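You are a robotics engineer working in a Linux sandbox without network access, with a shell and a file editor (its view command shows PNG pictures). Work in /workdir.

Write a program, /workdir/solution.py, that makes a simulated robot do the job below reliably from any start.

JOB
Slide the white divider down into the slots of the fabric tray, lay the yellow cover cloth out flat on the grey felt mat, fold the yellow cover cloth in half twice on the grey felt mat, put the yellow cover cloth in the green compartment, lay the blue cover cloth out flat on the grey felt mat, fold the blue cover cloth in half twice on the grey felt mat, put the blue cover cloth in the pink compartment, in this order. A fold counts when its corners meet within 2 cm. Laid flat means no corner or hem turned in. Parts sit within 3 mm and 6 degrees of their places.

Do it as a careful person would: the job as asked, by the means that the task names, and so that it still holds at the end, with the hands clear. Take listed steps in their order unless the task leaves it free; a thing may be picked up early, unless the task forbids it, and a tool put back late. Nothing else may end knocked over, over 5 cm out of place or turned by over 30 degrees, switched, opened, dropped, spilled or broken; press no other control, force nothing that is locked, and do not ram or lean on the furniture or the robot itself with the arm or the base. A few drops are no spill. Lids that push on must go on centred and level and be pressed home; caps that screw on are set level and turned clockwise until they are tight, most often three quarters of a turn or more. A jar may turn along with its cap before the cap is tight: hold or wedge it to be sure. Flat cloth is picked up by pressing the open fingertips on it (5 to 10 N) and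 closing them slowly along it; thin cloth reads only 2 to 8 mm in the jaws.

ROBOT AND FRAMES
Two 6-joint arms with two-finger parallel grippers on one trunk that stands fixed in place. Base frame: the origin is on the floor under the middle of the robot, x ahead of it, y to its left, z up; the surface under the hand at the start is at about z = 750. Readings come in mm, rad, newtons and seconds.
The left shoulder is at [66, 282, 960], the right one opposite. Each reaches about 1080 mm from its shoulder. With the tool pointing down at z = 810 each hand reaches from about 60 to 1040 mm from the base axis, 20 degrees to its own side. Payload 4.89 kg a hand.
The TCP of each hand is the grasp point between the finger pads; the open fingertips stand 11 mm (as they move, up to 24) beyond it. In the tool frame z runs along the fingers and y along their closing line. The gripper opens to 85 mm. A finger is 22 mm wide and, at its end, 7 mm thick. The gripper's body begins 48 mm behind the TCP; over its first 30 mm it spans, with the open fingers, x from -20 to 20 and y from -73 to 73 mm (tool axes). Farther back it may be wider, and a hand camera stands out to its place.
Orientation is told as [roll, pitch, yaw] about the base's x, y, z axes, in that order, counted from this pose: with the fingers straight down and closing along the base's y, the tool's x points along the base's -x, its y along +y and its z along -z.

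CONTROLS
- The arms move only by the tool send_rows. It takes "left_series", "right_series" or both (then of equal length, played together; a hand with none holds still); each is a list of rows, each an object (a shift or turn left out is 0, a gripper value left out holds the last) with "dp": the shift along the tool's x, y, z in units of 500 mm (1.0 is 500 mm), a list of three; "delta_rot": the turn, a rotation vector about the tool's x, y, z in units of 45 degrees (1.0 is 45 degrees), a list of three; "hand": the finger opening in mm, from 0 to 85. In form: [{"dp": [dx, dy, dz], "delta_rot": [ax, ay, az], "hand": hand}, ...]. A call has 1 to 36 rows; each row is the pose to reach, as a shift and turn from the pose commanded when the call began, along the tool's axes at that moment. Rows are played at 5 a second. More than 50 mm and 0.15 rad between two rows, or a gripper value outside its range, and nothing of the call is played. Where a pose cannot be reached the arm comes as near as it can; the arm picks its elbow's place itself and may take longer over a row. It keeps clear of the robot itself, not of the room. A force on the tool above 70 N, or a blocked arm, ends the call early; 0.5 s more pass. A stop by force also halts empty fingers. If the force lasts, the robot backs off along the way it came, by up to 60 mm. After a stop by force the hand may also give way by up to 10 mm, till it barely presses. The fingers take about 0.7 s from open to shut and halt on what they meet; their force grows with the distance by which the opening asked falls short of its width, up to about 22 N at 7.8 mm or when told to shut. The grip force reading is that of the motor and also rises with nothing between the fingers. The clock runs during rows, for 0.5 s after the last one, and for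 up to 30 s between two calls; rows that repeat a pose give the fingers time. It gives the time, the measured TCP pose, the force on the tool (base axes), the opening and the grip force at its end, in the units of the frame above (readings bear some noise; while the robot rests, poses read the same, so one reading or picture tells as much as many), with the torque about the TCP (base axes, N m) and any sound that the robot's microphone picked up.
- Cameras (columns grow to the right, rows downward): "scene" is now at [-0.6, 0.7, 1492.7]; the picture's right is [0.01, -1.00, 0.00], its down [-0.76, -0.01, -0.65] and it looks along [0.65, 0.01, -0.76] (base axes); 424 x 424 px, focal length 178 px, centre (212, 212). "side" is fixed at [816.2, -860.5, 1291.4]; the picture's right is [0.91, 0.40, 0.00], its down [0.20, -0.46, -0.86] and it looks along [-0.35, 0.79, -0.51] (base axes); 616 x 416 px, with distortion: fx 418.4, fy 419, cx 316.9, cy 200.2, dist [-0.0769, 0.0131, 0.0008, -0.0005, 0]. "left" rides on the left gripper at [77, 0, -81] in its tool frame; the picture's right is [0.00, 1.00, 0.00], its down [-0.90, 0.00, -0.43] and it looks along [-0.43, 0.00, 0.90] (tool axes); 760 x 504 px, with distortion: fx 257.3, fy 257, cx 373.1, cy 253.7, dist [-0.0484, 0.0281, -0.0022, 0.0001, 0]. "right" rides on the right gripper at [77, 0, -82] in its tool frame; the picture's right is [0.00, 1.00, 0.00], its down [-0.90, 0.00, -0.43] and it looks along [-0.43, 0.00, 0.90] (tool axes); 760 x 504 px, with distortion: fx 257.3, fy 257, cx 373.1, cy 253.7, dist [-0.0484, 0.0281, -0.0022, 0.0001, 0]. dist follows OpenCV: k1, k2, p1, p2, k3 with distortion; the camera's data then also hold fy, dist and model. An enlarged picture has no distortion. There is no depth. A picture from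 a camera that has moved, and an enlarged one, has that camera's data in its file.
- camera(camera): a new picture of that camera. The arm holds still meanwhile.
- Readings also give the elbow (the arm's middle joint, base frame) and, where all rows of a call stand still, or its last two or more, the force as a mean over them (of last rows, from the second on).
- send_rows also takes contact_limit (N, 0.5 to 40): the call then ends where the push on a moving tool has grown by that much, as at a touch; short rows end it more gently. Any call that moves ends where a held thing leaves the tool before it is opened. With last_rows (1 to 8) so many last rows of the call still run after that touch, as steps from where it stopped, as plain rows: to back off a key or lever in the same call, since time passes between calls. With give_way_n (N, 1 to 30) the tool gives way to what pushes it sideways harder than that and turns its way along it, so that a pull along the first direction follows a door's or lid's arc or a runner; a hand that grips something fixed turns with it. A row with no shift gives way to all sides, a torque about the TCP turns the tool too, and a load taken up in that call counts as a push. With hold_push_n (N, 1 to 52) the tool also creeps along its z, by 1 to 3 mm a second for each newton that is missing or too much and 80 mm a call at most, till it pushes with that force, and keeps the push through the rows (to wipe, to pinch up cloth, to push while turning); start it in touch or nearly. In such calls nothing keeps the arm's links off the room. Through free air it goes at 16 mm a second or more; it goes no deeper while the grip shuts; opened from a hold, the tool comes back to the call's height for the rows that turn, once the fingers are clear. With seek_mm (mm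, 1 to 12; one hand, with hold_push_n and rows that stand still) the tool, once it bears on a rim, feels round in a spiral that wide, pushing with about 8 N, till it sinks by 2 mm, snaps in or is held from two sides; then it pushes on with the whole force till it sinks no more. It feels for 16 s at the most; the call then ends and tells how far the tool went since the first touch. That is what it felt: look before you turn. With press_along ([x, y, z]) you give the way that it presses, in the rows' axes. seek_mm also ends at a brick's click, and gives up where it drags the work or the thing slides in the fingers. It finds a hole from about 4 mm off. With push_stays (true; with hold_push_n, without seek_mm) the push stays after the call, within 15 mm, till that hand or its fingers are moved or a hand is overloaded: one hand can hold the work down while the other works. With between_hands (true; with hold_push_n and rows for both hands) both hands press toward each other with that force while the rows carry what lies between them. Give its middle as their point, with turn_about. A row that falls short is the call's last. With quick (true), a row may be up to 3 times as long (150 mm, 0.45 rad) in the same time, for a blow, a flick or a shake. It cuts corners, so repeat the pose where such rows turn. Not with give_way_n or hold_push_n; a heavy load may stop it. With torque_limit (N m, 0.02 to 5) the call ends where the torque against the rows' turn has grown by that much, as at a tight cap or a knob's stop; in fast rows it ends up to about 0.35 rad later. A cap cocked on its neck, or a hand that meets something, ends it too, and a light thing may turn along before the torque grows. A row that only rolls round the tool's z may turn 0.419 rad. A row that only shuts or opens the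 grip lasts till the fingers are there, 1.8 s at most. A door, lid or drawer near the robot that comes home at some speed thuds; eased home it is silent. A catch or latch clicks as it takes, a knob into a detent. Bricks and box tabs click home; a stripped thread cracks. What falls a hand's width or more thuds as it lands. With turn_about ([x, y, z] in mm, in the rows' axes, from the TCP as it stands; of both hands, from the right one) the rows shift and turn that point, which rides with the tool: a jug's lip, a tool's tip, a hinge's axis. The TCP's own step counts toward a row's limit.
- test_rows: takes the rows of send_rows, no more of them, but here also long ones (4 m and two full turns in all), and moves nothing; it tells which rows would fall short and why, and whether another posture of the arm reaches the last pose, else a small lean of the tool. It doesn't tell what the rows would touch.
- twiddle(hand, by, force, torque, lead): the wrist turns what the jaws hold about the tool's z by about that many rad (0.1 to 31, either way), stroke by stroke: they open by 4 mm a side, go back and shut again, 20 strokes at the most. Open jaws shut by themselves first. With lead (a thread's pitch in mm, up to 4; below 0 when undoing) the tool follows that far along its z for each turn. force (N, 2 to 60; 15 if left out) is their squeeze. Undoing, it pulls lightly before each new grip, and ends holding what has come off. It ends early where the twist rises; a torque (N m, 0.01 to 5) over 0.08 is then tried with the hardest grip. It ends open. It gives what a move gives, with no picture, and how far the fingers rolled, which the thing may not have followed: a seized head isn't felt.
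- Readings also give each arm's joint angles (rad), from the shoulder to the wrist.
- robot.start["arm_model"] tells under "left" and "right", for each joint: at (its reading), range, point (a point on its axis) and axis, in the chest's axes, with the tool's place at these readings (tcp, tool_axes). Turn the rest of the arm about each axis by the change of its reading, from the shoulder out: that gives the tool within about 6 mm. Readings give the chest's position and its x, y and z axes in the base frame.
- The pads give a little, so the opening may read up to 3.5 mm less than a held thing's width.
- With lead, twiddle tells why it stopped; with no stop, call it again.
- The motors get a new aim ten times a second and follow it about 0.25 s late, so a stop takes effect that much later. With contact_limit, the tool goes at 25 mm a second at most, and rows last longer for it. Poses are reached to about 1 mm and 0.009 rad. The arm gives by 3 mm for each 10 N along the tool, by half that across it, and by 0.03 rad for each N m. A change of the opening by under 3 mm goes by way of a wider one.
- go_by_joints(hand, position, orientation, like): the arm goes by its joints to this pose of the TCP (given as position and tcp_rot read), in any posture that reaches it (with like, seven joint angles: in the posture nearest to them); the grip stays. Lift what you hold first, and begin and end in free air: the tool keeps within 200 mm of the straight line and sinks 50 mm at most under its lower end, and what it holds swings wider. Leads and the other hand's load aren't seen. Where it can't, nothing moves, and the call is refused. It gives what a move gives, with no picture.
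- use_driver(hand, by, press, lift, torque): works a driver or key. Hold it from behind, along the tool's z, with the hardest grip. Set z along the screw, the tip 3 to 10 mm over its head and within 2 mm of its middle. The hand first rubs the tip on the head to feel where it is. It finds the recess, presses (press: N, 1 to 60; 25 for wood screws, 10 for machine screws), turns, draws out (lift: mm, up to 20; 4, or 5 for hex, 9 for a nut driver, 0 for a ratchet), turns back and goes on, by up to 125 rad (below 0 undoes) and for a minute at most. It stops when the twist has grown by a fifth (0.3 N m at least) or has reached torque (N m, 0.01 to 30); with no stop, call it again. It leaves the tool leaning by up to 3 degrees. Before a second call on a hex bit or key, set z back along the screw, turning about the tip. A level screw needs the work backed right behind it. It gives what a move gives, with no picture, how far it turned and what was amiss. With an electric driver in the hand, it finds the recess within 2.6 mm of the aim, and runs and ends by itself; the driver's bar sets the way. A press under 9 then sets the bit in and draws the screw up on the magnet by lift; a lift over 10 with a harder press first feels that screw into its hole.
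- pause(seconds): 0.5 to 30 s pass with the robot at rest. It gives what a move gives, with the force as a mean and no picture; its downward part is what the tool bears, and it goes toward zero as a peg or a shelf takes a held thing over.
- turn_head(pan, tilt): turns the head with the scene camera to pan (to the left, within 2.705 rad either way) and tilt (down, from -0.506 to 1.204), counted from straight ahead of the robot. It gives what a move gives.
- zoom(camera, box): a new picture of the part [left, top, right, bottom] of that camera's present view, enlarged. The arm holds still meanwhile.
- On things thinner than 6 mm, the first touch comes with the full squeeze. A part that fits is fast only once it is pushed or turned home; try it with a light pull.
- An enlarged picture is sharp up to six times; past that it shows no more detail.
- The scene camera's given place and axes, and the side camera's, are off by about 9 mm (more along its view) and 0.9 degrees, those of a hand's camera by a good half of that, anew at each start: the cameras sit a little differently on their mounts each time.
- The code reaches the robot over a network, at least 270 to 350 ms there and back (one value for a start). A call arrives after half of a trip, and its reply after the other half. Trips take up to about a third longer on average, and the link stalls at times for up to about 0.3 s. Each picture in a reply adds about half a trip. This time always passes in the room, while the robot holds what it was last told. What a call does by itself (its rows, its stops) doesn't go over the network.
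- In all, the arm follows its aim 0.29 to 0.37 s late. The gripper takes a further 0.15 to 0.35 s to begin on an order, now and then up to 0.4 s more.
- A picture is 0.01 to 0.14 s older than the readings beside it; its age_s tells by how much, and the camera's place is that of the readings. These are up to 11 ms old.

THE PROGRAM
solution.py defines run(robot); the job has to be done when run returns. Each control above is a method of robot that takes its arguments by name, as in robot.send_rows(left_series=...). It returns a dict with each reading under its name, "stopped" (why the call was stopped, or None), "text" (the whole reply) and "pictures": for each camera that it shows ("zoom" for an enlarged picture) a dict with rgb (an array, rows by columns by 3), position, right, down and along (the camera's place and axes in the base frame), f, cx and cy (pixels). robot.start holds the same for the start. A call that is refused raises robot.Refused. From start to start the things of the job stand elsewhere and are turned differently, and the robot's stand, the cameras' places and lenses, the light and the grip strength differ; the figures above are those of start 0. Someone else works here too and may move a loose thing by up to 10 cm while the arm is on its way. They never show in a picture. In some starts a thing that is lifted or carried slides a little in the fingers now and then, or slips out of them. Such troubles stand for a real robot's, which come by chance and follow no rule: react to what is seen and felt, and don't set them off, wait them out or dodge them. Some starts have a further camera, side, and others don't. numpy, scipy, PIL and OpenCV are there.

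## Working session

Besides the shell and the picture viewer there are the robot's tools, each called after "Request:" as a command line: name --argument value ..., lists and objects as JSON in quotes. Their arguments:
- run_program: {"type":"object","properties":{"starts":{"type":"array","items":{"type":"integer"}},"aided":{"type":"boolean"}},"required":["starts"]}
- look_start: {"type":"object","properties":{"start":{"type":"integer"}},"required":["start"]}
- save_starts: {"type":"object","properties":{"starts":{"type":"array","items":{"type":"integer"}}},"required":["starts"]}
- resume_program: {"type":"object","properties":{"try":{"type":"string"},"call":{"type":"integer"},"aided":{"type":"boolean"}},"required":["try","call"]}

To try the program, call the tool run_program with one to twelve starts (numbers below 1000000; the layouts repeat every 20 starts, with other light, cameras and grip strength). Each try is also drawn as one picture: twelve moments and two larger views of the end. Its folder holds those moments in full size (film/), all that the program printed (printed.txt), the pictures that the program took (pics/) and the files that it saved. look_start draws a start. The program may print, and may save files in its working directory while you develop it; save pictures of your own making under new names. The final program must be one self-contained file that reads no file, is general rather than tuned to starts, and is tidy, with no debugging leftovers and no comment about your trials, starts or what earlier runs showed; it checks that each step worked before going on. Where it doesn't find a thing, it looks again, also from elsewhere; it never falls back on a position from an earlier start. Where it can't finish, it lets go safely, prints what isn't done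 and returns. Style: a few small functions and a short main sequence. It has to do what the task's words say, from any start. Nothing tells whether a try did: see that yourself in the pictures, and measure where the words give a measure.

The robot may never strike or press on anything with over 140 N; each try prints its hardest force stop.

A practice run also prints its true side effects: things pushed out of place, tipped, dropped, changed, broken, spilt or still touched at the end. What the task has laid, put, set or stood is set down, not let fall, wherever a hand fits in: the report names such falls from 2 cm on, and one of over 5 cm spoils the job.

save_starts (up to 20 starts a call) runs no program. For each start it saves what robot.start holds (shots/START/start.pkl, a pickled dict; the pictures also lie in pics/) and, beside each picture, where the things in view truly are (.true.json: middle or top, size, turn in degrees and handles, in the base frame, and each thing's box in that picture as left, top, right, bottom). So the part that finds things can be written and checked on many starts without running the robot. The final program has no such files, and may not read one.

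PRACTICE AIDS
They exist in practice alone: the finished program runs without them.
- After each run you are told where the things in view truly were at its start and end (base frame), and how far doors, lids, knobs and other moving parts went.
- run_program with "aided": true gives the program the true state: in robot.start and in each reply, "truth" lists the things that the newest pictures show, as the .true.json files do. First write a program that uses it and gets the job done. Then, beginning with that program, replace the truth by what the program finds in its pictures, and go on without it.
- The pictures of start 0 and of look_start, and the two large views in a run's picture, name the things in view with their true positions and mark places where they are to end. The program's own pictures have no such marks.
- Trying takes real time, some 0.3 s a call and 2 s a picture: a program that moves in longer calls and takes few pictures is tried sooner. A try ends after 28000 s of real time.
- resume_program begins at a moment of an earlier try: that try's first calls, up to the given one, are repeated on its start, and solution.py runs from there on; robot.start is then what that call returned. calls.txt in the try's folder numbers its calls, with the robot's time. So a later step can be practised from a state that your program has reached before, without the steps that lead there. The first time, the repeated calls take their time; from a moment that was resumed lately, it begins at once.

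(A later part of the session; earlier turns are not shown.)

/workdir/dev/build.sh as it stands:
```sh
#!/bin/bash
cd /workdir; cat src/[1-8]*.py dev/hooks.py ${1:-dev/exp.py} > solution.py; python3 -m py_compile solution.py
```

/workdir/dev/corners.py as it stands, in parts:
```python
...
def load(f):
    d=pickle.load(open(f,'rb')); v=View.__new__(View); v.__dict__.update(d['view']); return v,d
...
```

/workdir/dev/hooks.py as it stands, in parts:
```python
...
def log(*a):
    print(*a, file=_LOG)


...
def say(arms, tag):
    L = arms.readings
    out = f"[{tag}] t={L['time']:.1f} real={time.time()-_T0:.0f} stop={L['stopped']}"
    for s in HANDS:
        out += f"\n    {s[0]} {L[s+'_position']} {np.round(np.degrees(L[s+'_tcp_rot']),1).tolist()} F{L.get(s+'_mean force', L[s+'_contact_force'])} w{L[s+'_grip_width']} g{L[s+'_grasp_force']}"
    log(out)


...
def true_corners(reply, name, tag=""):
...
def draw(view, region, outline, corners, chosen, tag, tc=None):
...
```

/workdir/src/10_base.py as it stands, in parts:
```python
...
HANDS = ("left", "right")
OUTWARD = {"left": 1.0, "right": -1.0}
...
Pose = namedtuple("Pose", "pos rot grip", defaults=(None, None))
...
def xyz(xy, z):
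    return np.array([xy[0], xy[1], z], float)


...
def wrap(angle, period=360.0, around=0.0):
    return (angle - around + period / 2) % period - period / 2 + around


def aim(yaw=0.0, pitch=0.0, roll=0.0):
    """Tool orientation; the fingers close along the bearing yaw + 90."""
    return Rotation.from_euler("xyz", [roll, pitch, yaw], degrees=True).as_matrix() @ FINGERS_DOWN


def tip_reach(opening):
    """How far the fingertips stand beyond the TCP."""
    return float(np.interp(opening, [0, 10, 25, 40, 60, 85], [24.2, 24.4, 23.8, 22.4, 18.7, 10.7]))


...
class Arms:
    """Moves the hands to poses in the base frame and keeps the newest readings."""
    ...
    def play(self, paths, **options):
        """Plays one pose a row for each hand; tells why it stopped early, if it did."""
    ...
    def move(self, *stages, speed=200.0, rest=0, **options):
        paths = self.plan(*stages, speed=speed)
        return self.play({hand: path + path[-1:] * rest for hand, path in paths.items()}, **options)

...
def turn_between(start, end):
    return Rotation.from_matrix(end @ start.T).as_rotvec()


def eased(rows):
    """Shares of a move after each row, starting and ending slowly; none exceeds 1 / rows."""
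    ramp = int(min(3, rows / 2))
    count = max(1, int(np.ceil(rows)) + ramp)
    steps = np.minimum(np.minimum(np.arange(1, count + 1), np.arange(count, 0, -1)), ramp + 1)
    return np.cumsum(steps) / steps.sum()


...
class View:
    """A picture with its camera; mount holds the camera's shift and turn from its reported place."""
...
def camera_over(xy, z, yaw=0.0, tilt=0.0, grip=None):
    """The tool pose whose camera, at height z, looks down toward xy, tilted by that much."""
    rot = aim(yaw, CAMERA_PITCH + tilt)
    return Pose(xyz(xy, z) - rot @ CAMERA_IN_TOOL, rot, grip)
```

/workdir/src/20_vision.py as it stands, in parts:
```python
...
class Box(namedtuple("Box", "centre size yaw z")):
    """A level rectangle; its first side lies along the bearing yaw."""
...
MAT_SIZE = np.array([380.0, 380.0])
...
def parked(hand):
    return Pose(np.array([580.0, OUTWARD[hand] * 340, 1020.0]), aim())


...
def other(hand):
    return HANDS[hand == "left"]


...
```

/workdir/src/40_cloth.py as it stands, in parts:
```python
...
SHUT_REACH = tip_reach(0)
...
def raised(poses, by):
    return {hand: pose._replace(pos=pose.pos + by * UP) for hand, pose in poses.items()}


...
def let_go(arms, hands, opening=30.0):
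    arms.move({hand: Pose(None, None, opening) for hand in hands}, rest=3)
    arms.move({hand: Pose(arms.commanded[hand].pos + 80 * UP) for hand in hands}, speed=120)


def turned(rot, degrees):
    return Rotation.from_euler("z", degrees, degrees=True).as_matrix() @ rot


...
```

View /workdir/start0/pics/000_side.png

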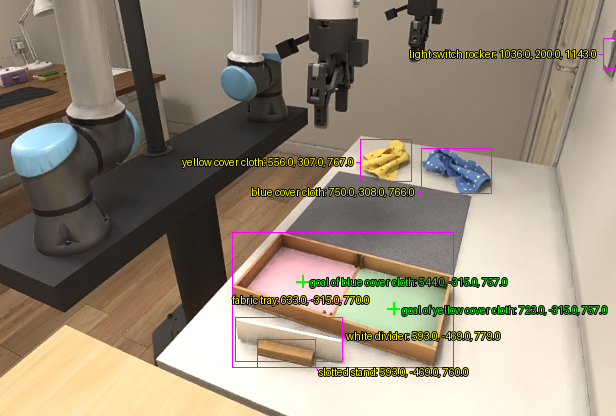

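View /workdir/dev/m.png

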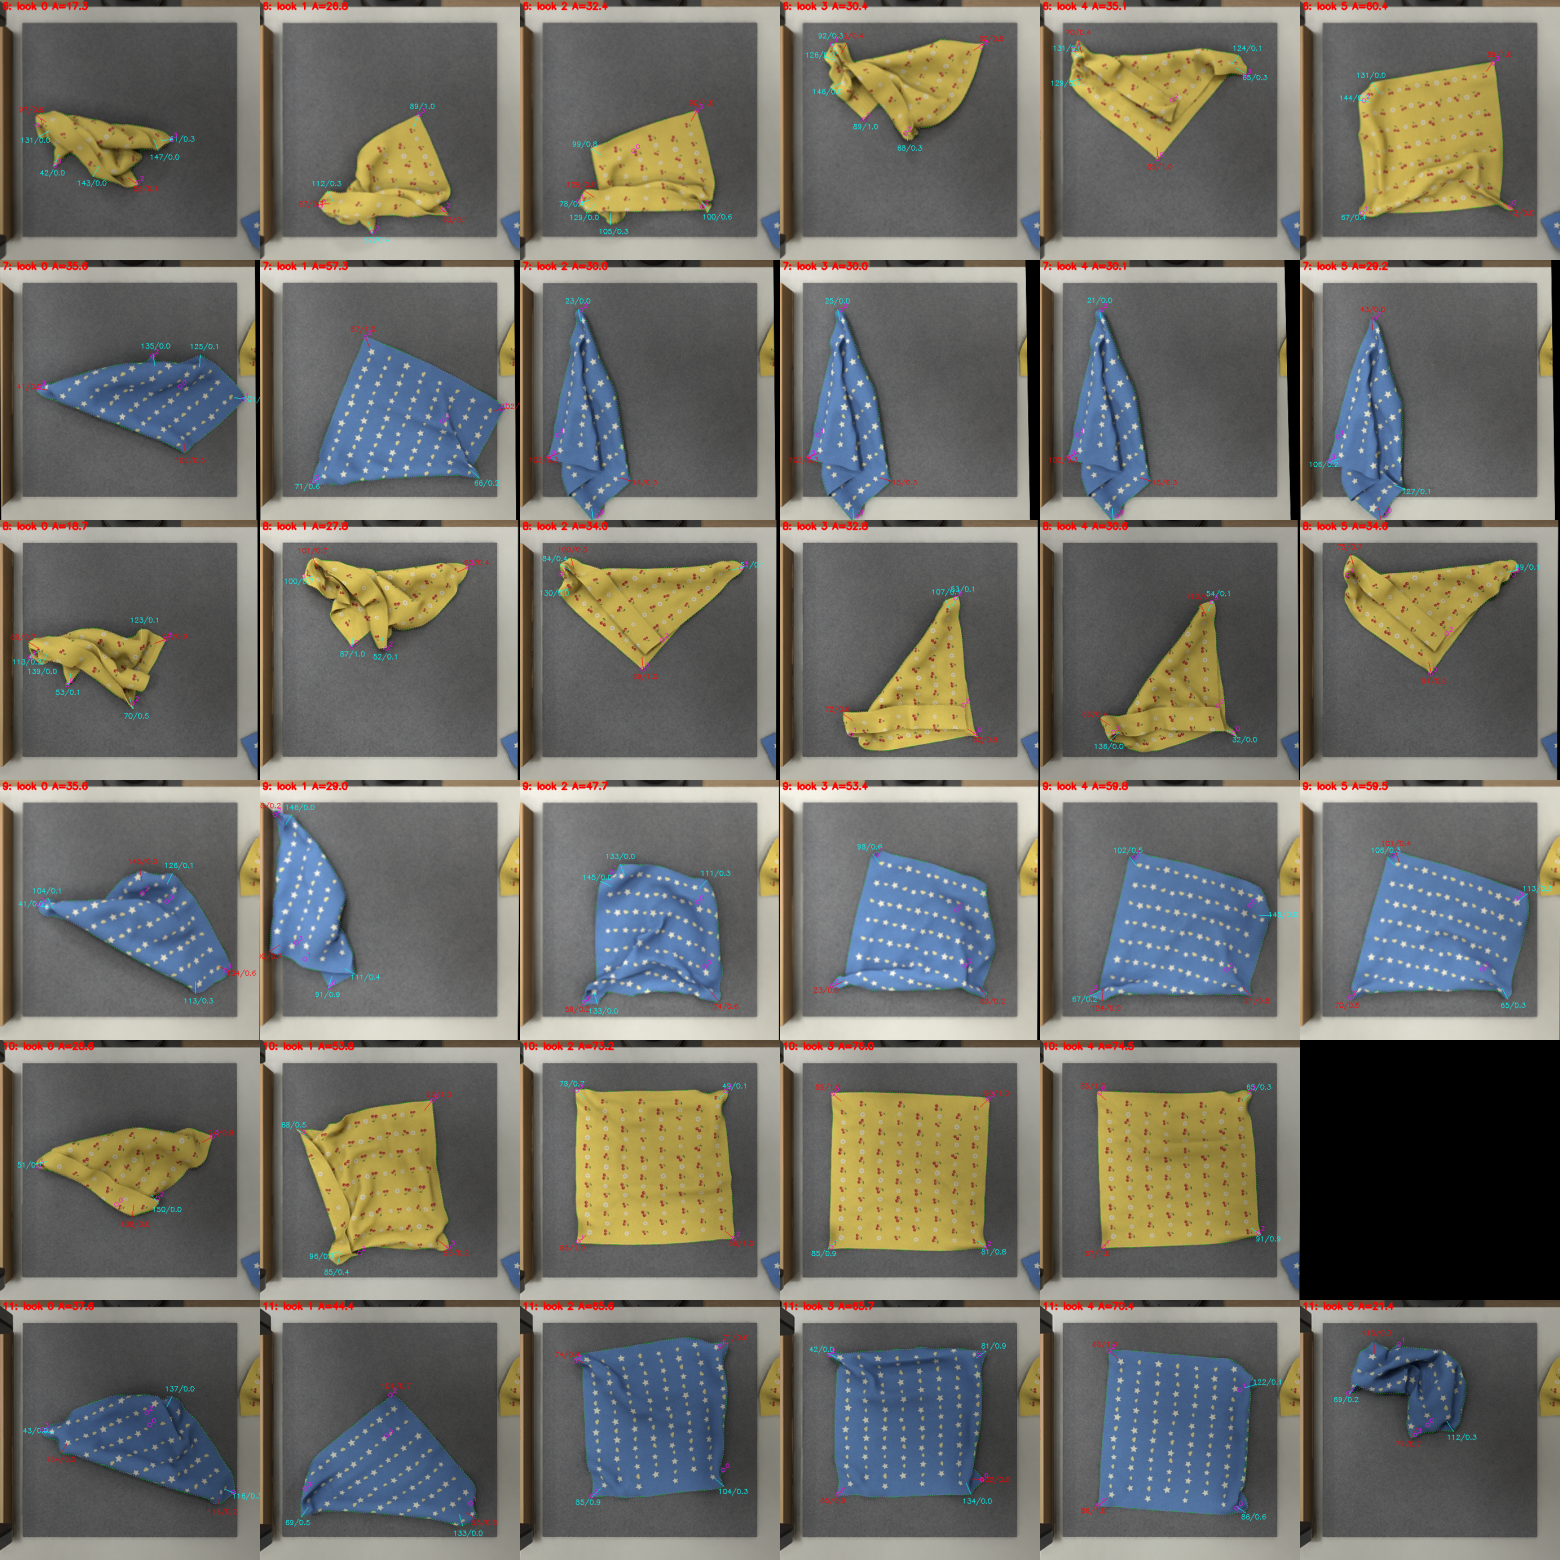

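```bash
cd /workdir && cat start0/pics/000_scene.true.json 2>/dev/null | head -c 5000; ls start0/pics shots/0 shots/0/pics; tail -30 runs/016_start10/printed.txt
```

```text
shots/0:
pics
start.pkl

shots/0/pics:
000_left.json
000_left.png
000_left.true.json
000_right.json
000_right.png
000_right.true.json
000_scene.json
000_scene.png
000_scene.true.json
000_side.json
000_side.png
000_side.true.json

start0/pics:
000_left.json
000_left.png
000_right.json
000_right.png
000_scene.json
000_scene.png
000_side.json
000_side.png
```

```bash
cd /workdir && cat shots/0/pics/000_scene.true.json | python3 -c "
import json,sys
for t in json.load(sys.stdin):
    print(t)
" | cut -c1-700; grep -n "zoom" runs/016_start10/calls.txt | cut -c1-150; grep -E "TRUTH|BOX" runs/016_start10/log.txt; ls runs/016_start10; tail -5 runs/016_start10/log.txt
```

```text
time_s
things
22:22 44.6 s zoom
33:33 89.2 s zoom
46:46 131.5 s zoom
59:59 177.4 s zoom
72:72 217.5 s zoom
85:85 261.8 s zoom
98:98 299.4 s zoom
   TRUTH look 0 yellow [[686, -40, 755], [619, -178, 755], [675, 33, 788], [566, 130, 757]] 0.36 top 802.0 sides [153, 221, 149, 208]
   TRUTH look 1 yellow [[502, 59, 755], [557, -170, 778], [772, -70, 762], [762, 88, 756]] 0.69 top 792.0 sides [237, 238, 158, 262]
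   TRUTH look 2 yellow [[483, -146, 755], [751, -143, 759], [746, 133, 755], [485, 118, 757]] 0.96 top 773.0 sides [268, 276, 261, 264]
BOX [274. 271.] [6. 1. 3. 6.] [8. 4. 6. 8.]
   TRUTH look 3 yellow [[489, -153, 755], [761, -156, 764], [763, 117, 755], [499, 123, 755]] 0.98 top 766.0 sides [272, 273, 264, 276]
BOX [275. 277.] [4. 2. 1. 6.] [5. 4. 4. 8.]
   TRUTH look 4 yellow [[487, -141, 758], [760, -134, 763], [736, 141, 755], [487, 125, 757]] 0.95 top 769.0 sides [273, 276, 250, 266]
BOX [277. 270.] [ 0. 12.  6.  1.] [ 4. 17.  7.  8.]
calls.txt
film
film.png
log.txt
pics
printed.txt
solution.py
v01.pkl
v01.png
v02.pkl
v02.png
v03.pkl
v03.png
v04.pkl
v04.png
v05.pkl
v05.png
  File "solution.py", line 722, in run
    starts, turn, pair = plan_spread(a, mat, ranked_pairs(o, cs))
    ^^^^^^^^^^^^^^^^^^
TypeError: cannot unpack non-iterable NoneType object
```

```bash
cd /workdir && python3 -c "
import json
d=json.load(open('shots/0/pics/000_scene.true.json'))
for t in d['things']: print(json.dumps(t)[:900]); print()
"; sed -n 60,74p runs/016_start10/calls.txt; sed -n '/look 2/,/look 3/p' runs/016_start10/log.txt | cut -c1-200
```

```text
{"name": "white divider", "centre": [593.0, -469.0, 779.0], "size": [174.0, 5.0, 46.0], "yaw": 9.0, "tilt": 0, "foot_top_z": [756.0, 802.0], "box": [298, 198, 318, 230]}

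{"name": "yellow cover cloth", "centre": [556.0, 307.0, 767.0], "corners": [[502.0, 205.0, 758.0], [600.0, 181.0, 751.0], [583.0, 376.0, 781.0], [540.0, 397.0, 751.0]], "top_z": 800.0, "own_corners": [[517.0, 301.0, 752.0], [540.0, 397.0, 751.0], [505.0, 247.0, 774.0], [600.0, 181.0, 751.0]], "lies_open": 0.27, "box": [137, 211, 181, 235]}

{"name": "grey felt mat", "top": [625.0, -15.0, 754.0], "size": [380.0, 380.0], "yaw": -90.0}

{"name": "green compartment", "top": [723.0, -315.0, 757.0], "size": [172.0, 169.0], "yaw": -90.0}

{"name": "blue cover cloth", "centre": [750.0, 308.0, 766.0], "corners": [[645.0, 335.0, 751.0], [785.0, 182.0, 751.0], [859.0, 296.0, 753.0], [708.0, 385.0, 751.0]], "top_z": 803.0, "own_corners": [[645.0, 335.0, 751.0], [712.0, 268.0, 751.0], [785.0, 182.0, 751.0], [804.0, 389.0, 751.0]], "lies_open": 0.35, "box": [147, 180, 184, 208]}

{"name": "pink compartment", "top": [544.0, -315.0, 757.0], "size": [172.0, 169.0], "yaw": -90.0}

{"name": "fabric tray", "centre": [633.0, -315.0, 770.0], "size": [188.0, 364.0, 40.0], "yaw": -90.0, "tilt": 0, "foot_top_z": [750.0, 790.0], "box": [252, 183, 304, 240]}

{"name": "slotted stand", "centre": [593.0, -469.0, 760.0], "size": [40.0, 90.0, 20.0], "yaw": -81.0, "tilt": 0, "foot_top_z": [750.0, 770.0], "box": [298, 208, 310, 224]}

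{"name": "light switch rocker", "centre": [1036.0, 200.0, 1143.0], "handles": [[1036.0, 200.0, 1123.0]], "moves": "turns", "axis": [0.0, -1.0, 0.0], "pivot": [1037.0, 200.0, 1143.0], "now": 7.0, "shut_open": [-7.0, 7.0], "box": [172, 95, 182, 108]}

60 178.0 s test_rows
61 181.2 s send_rows
62 183.2 s send_rows
63 192.2 s send_rows
64 194.1 s send_rows
65 199.6 s send_rows
66 201.6 s send_rows
67 203.8 s send_rows
68 209.4 s send_rows
69 211.6 s send_rows
70 213.6 s send_rows
71 217.2 s send_rows
72 217.5 s zoom
73 218.0 s test_rows
74 223.2 s send_rows
   TRUTH look 2 yellow [[483, -146, 755], [751, -143, 759], [746, 133, 755], [485, 118, 757]] 0.96 top 773.0 sides [268, 276, 261, 264]
PAIR [(85, 0), (87, 3)] 0.96
BOX [274. 271.] [6. 1. 3. 6.] [8. 4. 6. 8.]
[pinched] t=192.2 real=455 stop=None
    l [735.2, 123.3, 778.1] [0.0, 0.0, 48.8] F[-1.27, 0.44, 7.48] w2.8 g6.2
    r [745.0, -134.5, 778.0] [0.0, 0.0, -48.7] F[-1.23, -0.58, 7.4] w2.7 g2.7
[lifted] t=194.1 real=461 stop=None
    l [735.1, 122.2, 821.6] [0.1, 0.0, 48.8] F[0.7, 0.8, 0.0] w2.8 g5.9
    r [744.1, -133.5, 821.7] [-0.1, 0.0, -48.7] F[-0.4, 1.1, 0.5] w2.0 g24.7
   !! call 66 send_rows :: stopped in row 6 (left hand): the force on the tool changed by as much as was asked; the commanded pose now lies on the row's line
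[stretched 262] t=201.6 real=482 stop=stopped in row 6 (left hand): the force on the tool changed by as much as was asked; the commanded pose now lies on the row's line, as far along as the tool got
    l [449.1, 114.3, 1070.1] [0.1, 0.2, 47.3] F[-0.9, -1.0, -0.5] w2.8 g6.2
    r [449.7, -147.8, 1069.0] [-0.2, -0.2, -50.2] F[-0.1, 0.7, -0.2] w2.0 g24.3
[dragged] t=209.4 real=507 stop=None
    l [750.7, 110.7, 801.4] [-0.1, -0.1, 47.3] F[0.1, -0.6, 0.1] w2.7 g6.2
    r [748.7, -144.0, 802.4] [0.2, 0.1, -50.6] F[0.1, -0.5, -0.1] w2.0 g25.0
   TRUTH look 3 yellow [[489, -153, 755], [761, -156, 764], [763, 117, 755], [499, 123, 755]] 0.98 top 766.0 sides [272, 273, 264, 276]
```

```bash
cd /workdir && cat > dev/exp3.py <<'EOF'

MAT = Box(np.array([625., -15]), MAT_SIZE, 0.0, 754.0)

def run_no():
    return int(os.path.basename(os.getcwd()).split("_")[0])

def overhead(a, name, tag, xy=(625, -15), hand="right", size=360):
    a.move({hand: camera_over(xy, 1130, 90 * OUTWARD[hand], -16, grip=85), other(hand): parked(other(hand))}, rest=2)
    r = a.robot.zoom(camera=hand, box=[215, 30, 531, 300])
    tc = true_corners(r, name, tag)
    draw(View(r["pictures"]["zoom"]), Box(np.array(xy, float), np.array([size, size], float), 0, 756), None, [], [], tag, tc)
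    return tc

def pinch2(arms, poses, push=7):
    arms.move(raised(poses, 80)); arms.move(poses, speed=120)
    o = max(p.grip for p in poses.values())
    openings = [o] * 3 + list(np.arange(o - 10, 19, -10.)) + [0, 0]
    arms.play({hand: [poses[hand]._replace(grip=opening) for opening in openings] for hand in poses}, hold_push_n=push)
    say(arms, "pinched")

def arc(start, end_xy, end_z, rot_end, H, p=1.3, n=26):
    rv = turn_between(start.rot, rot_end); out = []
    for t in eased(n):
        z = start.pos[2] + (end_z - start.pos[2]) * t + H * (1 - abs(2 * t - 1) ** p)
        out.append(Pose(xyz(start.pos[:2] + t * (end_xy - start.pos[:2]), z), Rotation.from_rotvec(t * rv).as_matrix() @ start.rot, 0))
    return out

def about_y(rot, deg):
    return Rotation.from_euler("y", deg, degrees=True).as_matrix() @ rot

@guarded
def run(robot):
    a = Arms(robot)
    v = (run_no() - BASE) % len(VARIANTS)
    dx, dy, opening, closing, yaw_by, pitch_by, rel = VARIANTS[v]
    tc = np.array([[489, -153], [761, -156], [763, 117], [497, 123.]])
    src = {"right": tc[0], "left": tc[3]}; dst = {"right": tc[1], "left": tc[2]}
    poses, ends = {}, {}
    for h in HANDS:
        s = OUTWARD[h]
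        poses[h] = Pose(xyz(src[h] + [dx, -s * dy], 755.5 + tip_reach(opening) + 2), aim(wrap(closing * s - 90, 180, 0.1 * s)), opening)
        ends[h] = dst[h] + [-dx, -s * dy]
    a.move({h: parked(h) for h in HANDS})
    pinch2(a, poses)
    paths = {}
    for h in HANDS:
        st = Pose(xyz(poses[h].pos[:2], 756 + SHUT_REACH), poses[h].rot)
        rot = about_y(turned(st.rot, -yaw_by * OUTWARD[h]), pitch_by)
        e = xyz(ends[h], 756 + rel) - SHUT_REACH * rot[:, 2]
        paths[h] = arc(st, e[:2], e[2], rot, 108)
    a.play({h: p + p[-1:] * 2 for h, p in paths.items()})
    say(a, "folded")
    r = robot.zoom(camera="side", box=[270, 160, 500, 290]) if HAS_SIDE else None
    let_go(a, HANDS)
    tc = overhead(a, "yellow", f"v{v} {VARIANTS[v]}")
    log("GAPS", np.linalg.norm(tc[0] - tc[1]).round(), np.linalg.norm(tc[2] - tc[3]).round())

HAS_SIDE = False
BASE = 17
VARIANTS = [(11, 11, 60, 45, 0, 0, 12),
            (11, 11, 60, 45, 90, 0, 12),
            (12, 24, 40, 90, 0, 0, 12),
            (12, 24, 40, 90, 0, 45, 12),
            (22, 13, 40, 0, 0, 0, 12),
            (12, 12, 50, 90, 0, 45, 12)]
EOF
dev/build.sh dev/exp3.py; python3 -c "
import pickle
for k in range(20): print(k, list(pickle.load(open(f'shots/{k}/start.pkl','rb'))['pictures']), end='; ')"
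```

```text
0 ['scene', 'right', 'left', 'side']; 1 ['scene', 'right', 'left', 'side']; 2 ['scene', 'right', 'left', 'side']; 3 ['scene', 'right', 'left', 'side']; 4 ['scene', 'right', 'left', 'side']; 5 ['scene', 'right', 'left', 'side']; 6 ['scene', 'right', 'left', 'side']; 7 ['scene', 'right', 'left', 'side']; 8 ['scene', 'right', 'left', 'side']; 9 ['scene', 'right', 'left', 'side']; 10 ['scene', 'right', 'left', 'side']; 11 ['scene', 'right', 'left', 'side']; 12 ['scene', 'right', 'left', 'side']; 13 ['scene', 'right', 'left', 'side']; 14 ['scene', 'right', 'left', 'side']; 15 ['scene', 'right', 'left', 'side']; 16 ['scene', 'right', 'left', 'side']; 17 ['scene', 'right', 'left', 'side']; 18 ['scene', 'right', 'left', 'side']; 19 ['scene', 'right', 'left', 'side']; 
```

Request:
resume_program --try "016_start10" --call 72 --aided true

```text
start 10: the program ran to its end; ended at 254 s after 9 calls; force stops 0; side effects: none; picture: runs/017_start10/film.png
truly, at the start (base frame, mm): white divider middle [629.0, -497.0, 779.0], turned 21.0 degrees; yellow cover cloth middle [556.0, 307.0, 767.0], its own corners [[517.0, 301.0, 752.0], [540.0, 397.0, 751.0], [505.0, 247.0, 774.0], [600.0, 181.0, 751.0]], 27% lying open; grey felt mat top [625.0, -15.0, 754.0], turned -90.0 degrees; green compartment top [723.0, -315.0, 757.0], turned -90.0 degrees; blue cover cloth middle [750.0, 308.0, 766.0], its own corners [[645.0, 335.0, 751.0], [712.0, 268.0, 751.0], [785.0, 182.0, 751.0], [804.0, 389.0, 751.0]], 35% lying open; pink compartment top [544.0, -315.0, 757.0], turned -90.0 degrees; fabric tray middle [633.0, -315.0, 770.0], turned -90.0 degrees; slotted stand middle [629.0, -497.0, 760.0], turned -69.0 degrees; light switch rocker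 middle [1036.0, 200.0, 1143.0], turned to 7.0 degrees (shut -7.0, open 7.0)
truly, at the end (base frame, mm): white divider middle [629.0, -497.0, 779.0], turned 21.0 degrees; yellow cover cloth middle [726.0, -10.0, 759.0], its own corners [[818.0, -132.0, 762.0], [755.0, -155.0, 765.0], [772.0, 120.0, 755.0], [810.0, 121.0, 771.0]], 55% lying open; grey felt mat top [625.0, -15.0, 754.0], turned -90.0 degrees; green compartment top [723.0, -315.0, 757.0], turned -90.0 degrees; blue cover cloth middle [750.0, 308.0, 766.0], its own corners [[645.0, 335.0, 751.0], [712.0, 268.0, 751.0], [785.0, 182.0, 751.0], [804.0, 389.0, 751.0]], 35% lying open; pink compartment top [544.0, -315.0, 757.0], turned -90.0 degrees; fabric tray middle [633.0, -315.0, 770.0], turned -90.0 degrees
truly, parts that move: light switch rocker turns from -7 (shut) to 7 (open) degrees: 7 at the start, 7 to 7 on the way, 7 at the end
```

```bash
cd /workdir; cat runs/017_start10/log.txt | cut -c1-200
```

```text
[pinched] t=236.3 real=546 stop=None
    l [509.3, 111.1, 779.0] [-0.2, -0.3, -44.9] F[-1.94, -0.61, 7.37] w2.6 g5.5
    r [499.2, -141.0, 778.2] [0.1, 0.1, 45.0] F[-2.36, -0.44, 7.5] w1.7 g24.4
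[folded] t=243.6 real=564 stop=None
    l [751.8, 106.3, 788.7] [-0.1, 0.4, -44.9] F[0.18, -0.48, -0.06] w2.6 g5.5
    r [750.7, -145.9, 790.4] [0.1, -0.5, 45.0] F[0.11, 0.29, -0.38] w1.7 g24.4
   TRUTH v0 (11, 11, 60, 45, 0, 0, 12) yellow [[818, -132, 762], [755, -155, 765], [772, 120, 755], [810, 121, 771]] 0.55 top 774.0 sides [67, 276, 41, 253]
GAPS 67.0 41.0
```

View /workdir/runs/017_start10/film.png

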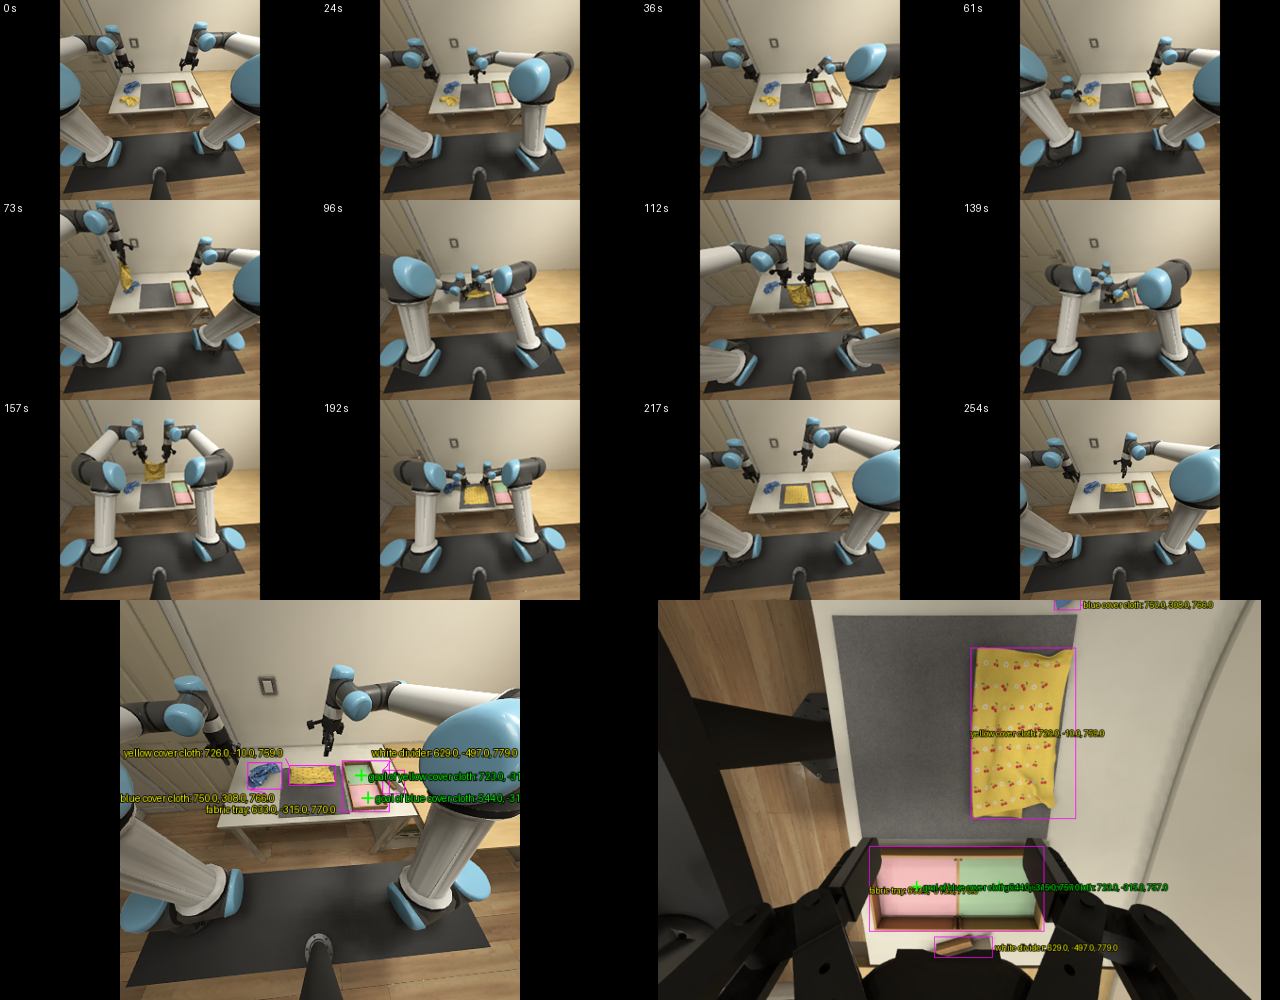

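Request:
resume_program --try "016_start10" --call 72 --aided true

```text
start 10: the program ran to its end; ended at 251 s after 9 calls; force stops 0; side effects: none; picture: runs/018_start10/film.png
truly, at the start (base frame, mm): white divider middle [629.0, -497.0, 779.0], turned 21.0 degrees; yellow cover cloth middle [556.0, 307.0, 767.0], its own corners [[517.0, 301.0, 752.0], [540.0, 397.0, 751.0], [505.0, 247.0, 774.0], [600.0, 181.0, 751.0]], 27% lying open; grey felt mat top [625.0, -15.0, 754.0], turned -90.0 degrees; green compartment top [723.0, -315.0, 757.0], turned -90.0 degrees; blue cover cloth middle [750.0, 308.0, 766.0], its own corners [[645.0, 335.0, 751.0], [712.0, 268.0, 751.0], [785.0, 182.0, 751.0], [804.0, 389.0, 751.0]], 35% lying open; pink compartment top [544.0, -315.0, 757.0], turned -90.0 degrees; fabric tray middle [633.0, -315.0, 770.0], turned -90.0 degrees; slotted stand middle [629.0, -497.0, 760.0], turned -69.0 degrees; light switch rocker middle [1036.0, 200.0, 1143.0], turned to 7.0 degrees (shut -7.0, open 7.0)
truly, at the end (base frame, mm): white divider middle [629.0, -497.0, 779.0], turned 21.0 degrees; yellow cover cloth middle [706.0, -13.0, 758.0], its own corners [[691.0, -135.0, 760.0], [755.0, -156.0, 764.0], [773.0, 118.0, 755.0], [745.0, 107.0, 792.0]], 46% lying open; grey felt mat top [625.0, -15.0, 754.0], turned -90.0 degrees; green compartment top [723.0, -315.0, 757.0], turned -90.0 degrees; blue cover cloth middle [750.0, 308.0, 766.0], its own corners [[645.0, 335.0, 751.0], [712.0, 268.0, 751.0], [785.0, 182.0, 751.0], [804.0, 389.0, 751.0]], 35% lying open; pink compartment top [544.0, -315.0, 757.0], turned -90.0 degrees; fabric tray middle [633.0, -315.0, 770.0], turned -90.0 degrees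; light switch rocker middle [1036.0, 200.0, 1143.0], turned to 7.0 degrees (shut -7.0, open 7.0); slotted stand middle [629.0, -497.0, 760.0], turned -69.0 degrees
truly, parts that move: light switch rocker turns from -7 (shut) to 7 (open) degrees: 7 at the start, 7 to 7 on the way, 7 at the end
```

Request:
resume_program --try "016_start10" --call 72 --aided true

```text
start 10: the program ran to its end; ended at 253 s after 10 calls; force stops 0; side effects: none; picture: runs/019_start10/film.png
truly, at the start (base frame, mm): white divider middle [629.0, -497.0, 779.0], turned 21.0 degrees; yellow cover cloth middle [556.0, 307.0, 767.0], its own corners [[517.0, 301.0, 752.0], [540.0, 397.0, 751.0], [505.0, 247.0, 774.0], [600.0, 181.0, 751.0]], 27% lying open; grey felt mat top [625.0, -15.0, 754.0], turned -90.0 degrees; green compartment top [723.0, -315.0, 757.0], turned -90.0 degrees; blue cover cloth middle [750.0, 308.0, 766.0], its own corners [[645.0, 335.0, 751.0], [712.0, 268.0, 751.0], [785.0, 182.0, 751.0], [804.0, 389.0, 751.0]], 35% lying open; pink compartment top [544.0, -315.0, 757.0], turned -90.0 degrees; fabric tray middle [633.0, -315.0, 770.0], turned -90.0 degrees; slotted stand middle [629.0, -497.0, 760.0], turned -69.0 degrees; light switch rocker middle [1036.0, 200.0, 1143.0], turned to 7.0 degrees (shut -7.0, open 7.0)
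truly, at the end (base frame, mm): white divider middle [629.0, -497.0, 779.0], turned 21.0 degrees; yellow cover cloth middle [690.0, -44.0, 761.0], its own corners [[739.0, -159.0, 762.0], [764.0, -158.0, 755.0], [751.0, 118.0, 755.0], [560.0, -35.0, 755.0]], 53% lying open; grey felt mat top [625.0, -15.0, 754.0], turned -90.0 degrees; green compartment top [723.0, -315.0, 757.0], turned -90.0 degrees; blue cover cloth middle [750.0, 308.0, 766.0], its own corners [[645.0, 335.0, 751.0], [712.0, 268.0, 751.0], [785.0, 182.0, 751.0], [804.0, 389.0, 751.0]], 35% lying open; pink compartment top [544.0, -315.0, 757.0], turned -90.0 degrees; fabric tray middle [633.0, -315.0, 770.0], turned -90.0 degrees
truly, parts that move: light switch rocker turns from -7 (shut) to 7 (open) degrees: 7 at the start, 7 to 7 on the way, 7 at the end
```

Request:
resume_program --try "016_start10" --call 72 --aided true

```text
start 10: the program ran to its end; ended at 252 s after 10 calls; force stops 0; side effects: none; picture: runs/020_start10/film.png
truly, at the start (base frame, mm): white divider middle [629.0, -497.0, 779.0], turned 21.0 degrees; yellow cover cloth middle [556.0, 307.0, 767.0], its own corners [[517.0, 301.0, 752.0], [540.0, 397.0, 751.0], [505.0, 247.0, 774.0], [600.0, 181.0, 751.0]], 27% lying open; grey felt mat top [625.0, -15.0, 754.0], turned -90.0 degrees; green compartment top [723.0, -315.0, 757.0], turned -90.0 degrees; blue cover cloth middle [750.0, 308.0, 766.0], its own corners [[645.0, 335.0, 751.0], [712.0, 268.0, 751.0], [785.0, 182.0, 751.0], [804.0, 389.0, 751.0]], 35% lying open; pink compartment top [544.0, -315.0, 757.0], turned -90.0 degrees; fabric tray middle [633.0, -315.0, 770.0], turned -90.0 degrees; slotted stand middle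 [629.0, -497.0, 760.0], turned -69.0 degrees; light switch rocker middle [1036.0, 200.0, 1143.0], turned to 7.0 degrees (shut -7.0, open 7.0)
truly, at the end (base frame, mm): white divider middle [629.0, -497.0, 779.0], turned 21.0 degrees; yellow cover cloth middle [680.0, -40.0, 760.0], its own corners [[726.0, -166.0, 776.0], [763.0, -157.0, 760.0], [754.0, 119.0, 755.0], [545.0, -16.0, 755.0]], 57% lying open; grey felt mat top [625.0, -15.0, 754.0], turned -90.0 degrees; green compartment top [723.0, -315.0, 757.0], turned -90.0 degrees; blue cover cloth middle [750.0, 308.0, 766.0], its own corners [[645.0, 335.0, 751.0], [712.0, 268.0, 751.0], [785.0, 182.0, 751.0], [804.0, 389.0, 751.0]], 35% lying open; pink compartment top [544.0, -315.0, 757.0], turned -90.0 degrees; fabric tray middle [633.0, -315.0, 770.0], turned -90.0 degrees
truly, parts that move: light switch rocker turns from -7 (shut) to 7 (open) degrees: 7 at the start, 7 to 7 on the way, 7 at the end
```

Request:
resume_program --try "016_start10" --call 72 --aided true

```text
start 10: the program ran to its end; ended at 252 s after 9 calls; force stops 0; side effects: none; picture: runs/021_start10/film.png
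truly, at the start (base frame, mm): white divider middle [629.0, -497.0, 779.0], turned 21.0 degrees; yellow cover cloth middle [556.0, 307.0, 767.0], its own corners [[517.0, 301.0, 752.0], [540.0, 397.0, 751.0], [505.0, 247.0, 774.0], [600.0, 181.0, 751.0]], 27% lying open; grey felt mat top [625.0, -15.0, 754.0], turned -90.0 degrees; green compartment top [723.0, -315.0, 757.0], turned -90.0 degrees; blue cover cloth middle [750.0, 308.0, 766.0], its own corners [[645.0, 335.0, 751.0], [712.0, 268.0, 751.0], [785.0, 182.0, 751.0], [804.0, 389.0, 751.0]], 35% lying open; pink compartment top [544.0, -315.0, 757.0], turned -90.0 degrees; fabric tray middle [633.0, -315.0, 770.0], turned -90.0 degrees; slotted stand middle [629.0, -497.0, 760.0], turned -69.0 degrees; light switch rocker middle [1036.0, 200.0, 1143.0], turned to 7.0 degrees (shut -7.0, open 7.0)
truly, at the end (base frame, mm): white divider middle [629.0, -497.0, 779.0], turned 21.0 degrees; yellow cover cloth middle [697.0, -19.0, 757.0], its own corners [[724.0, -157.0, 763.0], [749.0, -161.0, 759.0], [757.0, 117.0, 755.0], [724.0, 116.0, 766.0]], 45% lying open; grey felt mat top [625.0, -15.0, 754.0], turned -90.0 degrees; green compartment top [723.0, -315.0, 757.0], turned -90.0 degrees; blue cover cloth middle [750.0, 308.0, 766.0], its own corners [[645.0, 335.0, 751.0], [712.0, 268.0, 751.0], [785.0, 182.0, 751.0], [804.0, 389.0, 751.0]], 35% lying open; pink compartment top [544.0, -315.0, 757.0], turned -90.0 degrees; fabric tray middle [633.0, -315.0, 770.0], turned -90.0 degrees
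truly, parts that move: light switch rocker turns from -7 (shut) to 7 (open) degrees: 7 at the start, 7 to 7 on the way, 7 at the end
```

Request:
resume_program --try "016_start10" --call 72 --aided true

```text
start 10: the program ran to its end; ended at 252 s after 9 calls; force stops 0; side effects: none; picture: runs/022_start10/film.png
truly, at the start (base frame, mm): white divider middle [629.0, -497.0, 779.0], turned 21.0 degrees; yellow cover cloth middle [556.0, 307.0, 767.0], its own corners [[517.0, 301.0, 752.0], [540.0, 397.0, 751.0], [505.0, 247.0, 774.0], [600.0, 181.0, 751.0]], 27% lying open; grey felt mat top [625.0, -15.0, 754.0], turned -90.0 degrees; green compartment top [723.0, -315.0, 757.0], turned -90.0 degrees; blue cover cloth middle [750.0, 308.0, 766.0], its own corners [[645.0, 335.0, 751.0], [712.0, 268.0, 751.0], [785.0, 182.0, 751.0], [804.0, 389.0, 751.0]], 35% lying open; pink compartment top [544.0, -315.0, 757.0], turned -90.0 degrees; fabric tray middle [633.0, -315.0, 770.0], turned -90.0 degrees; slotted stand middle [629.0, -497.0, 760.0], turned -69.0 degrees; light switch rocker middle [1036.0, 200.0, 1143.0], turned to 7.0 degrees (shut -7.0, open 7.0)
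truly, at the end (base frame, mm): white divider middle [629.0, -497.0, 779.0], turned 21.0 degrees; yellow cover cloth middle [709.0, -16.0, 759.0], its own corners [[710.0, -140.0, 761.0], [756.0, -159.0, 763.0], [765.0, 117.0, 755.0], [701.0, 110.0, 761.0]], 43% lying open; grey felt mat top [625.0, -15.0, 754.0], turned -90.0 degrees; green compartment top [723.0, -315.0, 757.0], turned -90.0 degrees; blue cover cloth middle [750.0, 308.0, 766.0], its own corners [[645.0, 335.0, 751.0], [712.0, 268.0, 751.0], [785.0, 182.0, 751.0], [804.0, 389.0, 751.0]], 35% lying open; pink compartment top [544.0, -315.0, 757.0], turned -90.0 degrees; fabric tray middle [633.0, -315.0, 770.0], turned -90.0 degrees
truly, parts that move: light switch rocker turns from -7 (shut) to 7 (open) degrees: 7 at the start, 7 to 7 on the way, 7 at the end
```

```bash
cd /workdir; for d in runs/01[789]_start10 runs/02[012]_start10; do echo $d; grep -vE "^\[" $d/log.txt | cut -c1-200; done
cat > dev/pick.py <<'EOF'
import sys, glob, cv2, numpy as np
# pick.py SIZE COLS file...
size, cols = int(sys.argv[1]), int(sys.argv[2])
ims=[cv2.imread(f) for f in sys.argv[3:]]
ims=[cv2.resize(i,(size,int(size*ims[0].shape[0]/ims[0].shape[1])),interpolation=cv2.INTER_AREA) for i in ims]
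ims+=[np.zeros_like(ims[0])]*(-len(ims)%cols)
cv2.imwrite("dev/m.png",np.vstack([np.hstack(ims[i:i+cols]) for i in range(0,len(ims),cols)]))
EOF
python3 dev/pick.py 400 3 runs/01[789]_start10/v01.png runs/02[012]_start10/v01.png
```

```text
runs/017_start10
    l [509.3, 111.1, 779.0] [-0.2, -0.3, -44.9] F[-1.94, -0.61, 7.37] w2.6 g5.5
    r [499.2, -141.0, 778.2] [0.1, 0.1, 45.0] F[-2.36, -0.44, 7.5] w1.7 g24.4
    l [751.8, 106.3, 788.7] [-0.1, 0.4, -44.9] F[0.18, -0.48, -0.06] w2.6 g5.5
    r [750.7, -145.9, 790.4] [0.1, -0.5, 45.0] F[0.11, 0.29, -0.38] w1.7 g24.4
   TRUTH v0 (11, 11, 60, 45, 0, 0, 12) yellow [[818, -132, 762], [755, -155, 765], [772, 120, 755], [810, 121, 771]] 0.55 top 774.0 sides [67, 276, 41, 253]
GAPS 67.0 41.0
runs/018_start10
    l [509.1, 112.0, 778.1] [-0.2, 0.0, -45.1] F[-2.93, -0.5, 7.14] w2.3 g5.7
    r [499.0, -140.6, 778.2] [0.1, 0.1, 44.8] F[-2.02, -0.33, 7.39] w3.3 g3.8
    l [752.3, 106.1, 790.6] [0.1, -0.1, -134.9] F[0.1, -1.0, 0.02] w2.3 g5.7
    r [750.7, -145.1, 789.5] [-0.4, 0.0, 134.9] F[0.02, 1.24, 0.04] w1.6 g24.9
   !! call 8 send_rows :: right hand out of reach, approached as far as the arm can: row 9 (row 9: joint 6 at its end (1 is at the shoulder); short by 7.0 m
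   TRUTH v1 (11, 11, 60, 45, 90, 0, 12) yellow [[691, -135, 760], [755, -156, 764], [773, 118, 755], [745, 107, 792]] 0.46 top 792.0 sides [67, 275, 48, 250]
GAPS 67.0 48.0
runs/019_start10
    l [511.1, 96.7, 780.3] [-0.9, 0.0, 0.0] F[-0.31, -4.42, 6.89] w4.0 g3.6
    r [501.4, -124.1, 779.6] [0.7, -0.1, -0.1] F[-0.44, 6.1, 6.66] w2.5 g24.3
   !! call 5 send_rows :: stopped in row 4 (left hand): the held thing left the tool; the commanded pose is now the measured one
    l [751.2, 92.1, 791.5] [0.1, 0.2, 0.0] F[0.08, 0.06, -0.12] w0.0 g20.3
    r [748.4, -132.4, 791.7] [-0.1, 0.0, -0.1] F[-0.48, -0.05, 1.16] w2.5 g25.1
   TRUTH v2 (12, 24, 40, 90, 0, 0, 12) yellow [[739, -159, 762], [764, -158, 755], [751, 118, 755], [560, -35, 755]] 0.53 top 782.0 sides [26, 276, 245, 218]
GAPS 26.0 245.0
runs/020_start10
    l [511.1, 96.7, 780.3] [-0.9, 0.0, 0.0] F[-0.31, -4.42, 6.89] w4.0 g3.6
    r [501.4, -124.1, 779.6] [0.7, -0.1, -0.1] F[-0.44, 6.1, 6.66] w2.5 g24.3
   !! call 5 send_rows :: stopped in row 4 (left hand): the held thing left the tool; the commanded pose is now the measured one
   !! call 6 send_rows :: left hand out of reach, approached as far as the arm can: row 23 (row 23: joint 3 at its end (1 is at the shoulder); short by 16.0
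    l [740.5, 94.8, 812.4] [0.0, 40.2, -0.1] F[-0.1, 1.1, 0.2] w0.0 g20.2
    r [747.7, -132.2, 802.0] [0.0, 41.9, 0.0] F[-0.5, 0.1, 0.2] w2.5 g24.7
   !! call 8 send_rows :: left hand out of reach, approached as far as the arm can: row 2 (row 2: joint 3 at its end (1 is at the shoulder); short by 11.0 m
   TRUTH v3 (12, 24, 40, 90, 0, 45, 12) yellow [[726, -166, 776], [763, -157, 760], [754, 119, 755], [545, -16, 755]] 0.57 top 787.0 sides [41, 276, 249, 236]
GAPS 41.0 249.0
runs/021_start10
    l [522.2, 109.5, 779.6] [-0.1, 0.3, 90.0] F[0.8, 0.34, 6.79] w2.7 g4.4
    r [511.6, -138.1, 779.7] [0.3, 0.3, -90.2] F[1.04, 1.14, 6.86] w3.7 g4.4
    l [739.5, 104.0, 789.1] [0.1, -0.2, 90.0] F[0.21, -0.07, 0.01] w2.7 g4.2
    r [737.9, -144.2, 786.6] [-0.2, -0.2, -90.2] F[-0.05, 0.45, 0.08] w2.8 g3.2
   TRUTH v4 (22, 13, 40, 0, 0, 0, 12) yellow [[724, -157, 763], [749, -161, 759], [757, 117, 755], [724, 116, 766]] 0.45 top 771.0 sides [26, 278, 35, 273]
GAPS 26.0 35.0
runs/022_start10
    l [511.0, 105.0, 779.4] [-1.5, 0.0, -0.3] F[-0.67, -13.55, 6.85] w2.7 g24.4
    r [501.4, -135.1, 779.6] [1.2, -0.3, -0.2] F[0.42, 10.58, 7.12] w7.9 g10.8
   !! call 5 send_rows :: left hand out of reach, approached as far as the arm can: row 26 (row 26: joint 3 at its end (1 is at the shoulder); short by 13.0
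    l [743.9, 105.1, 805.2] [0.5, 40.7, 1.1] F[1.4, -21.9, -1.3] w2.7 g24.7
    r [749.7, -139.6, 796.2] [0.0, 42.4, -0.3] F[-1.2, 21.5, 0.7] w7.9 g22.3
   !! call 7 send_rows :: left hand out of reach, approached as far as the arm can: row 2 (row 2: joint 3 at its end (1 is at the shoulder); short by 10.0 m
   TRUTH v5 (12, 12, 50, 90, 0, 45, 12) yellow [[710, -140, 761], [756, -159, 763], [765, 117, 755], [701, 110, 761]] 0.43 top 778.0 sides [50, 276, 65, 250]
GAPS 50.0 65.0
```

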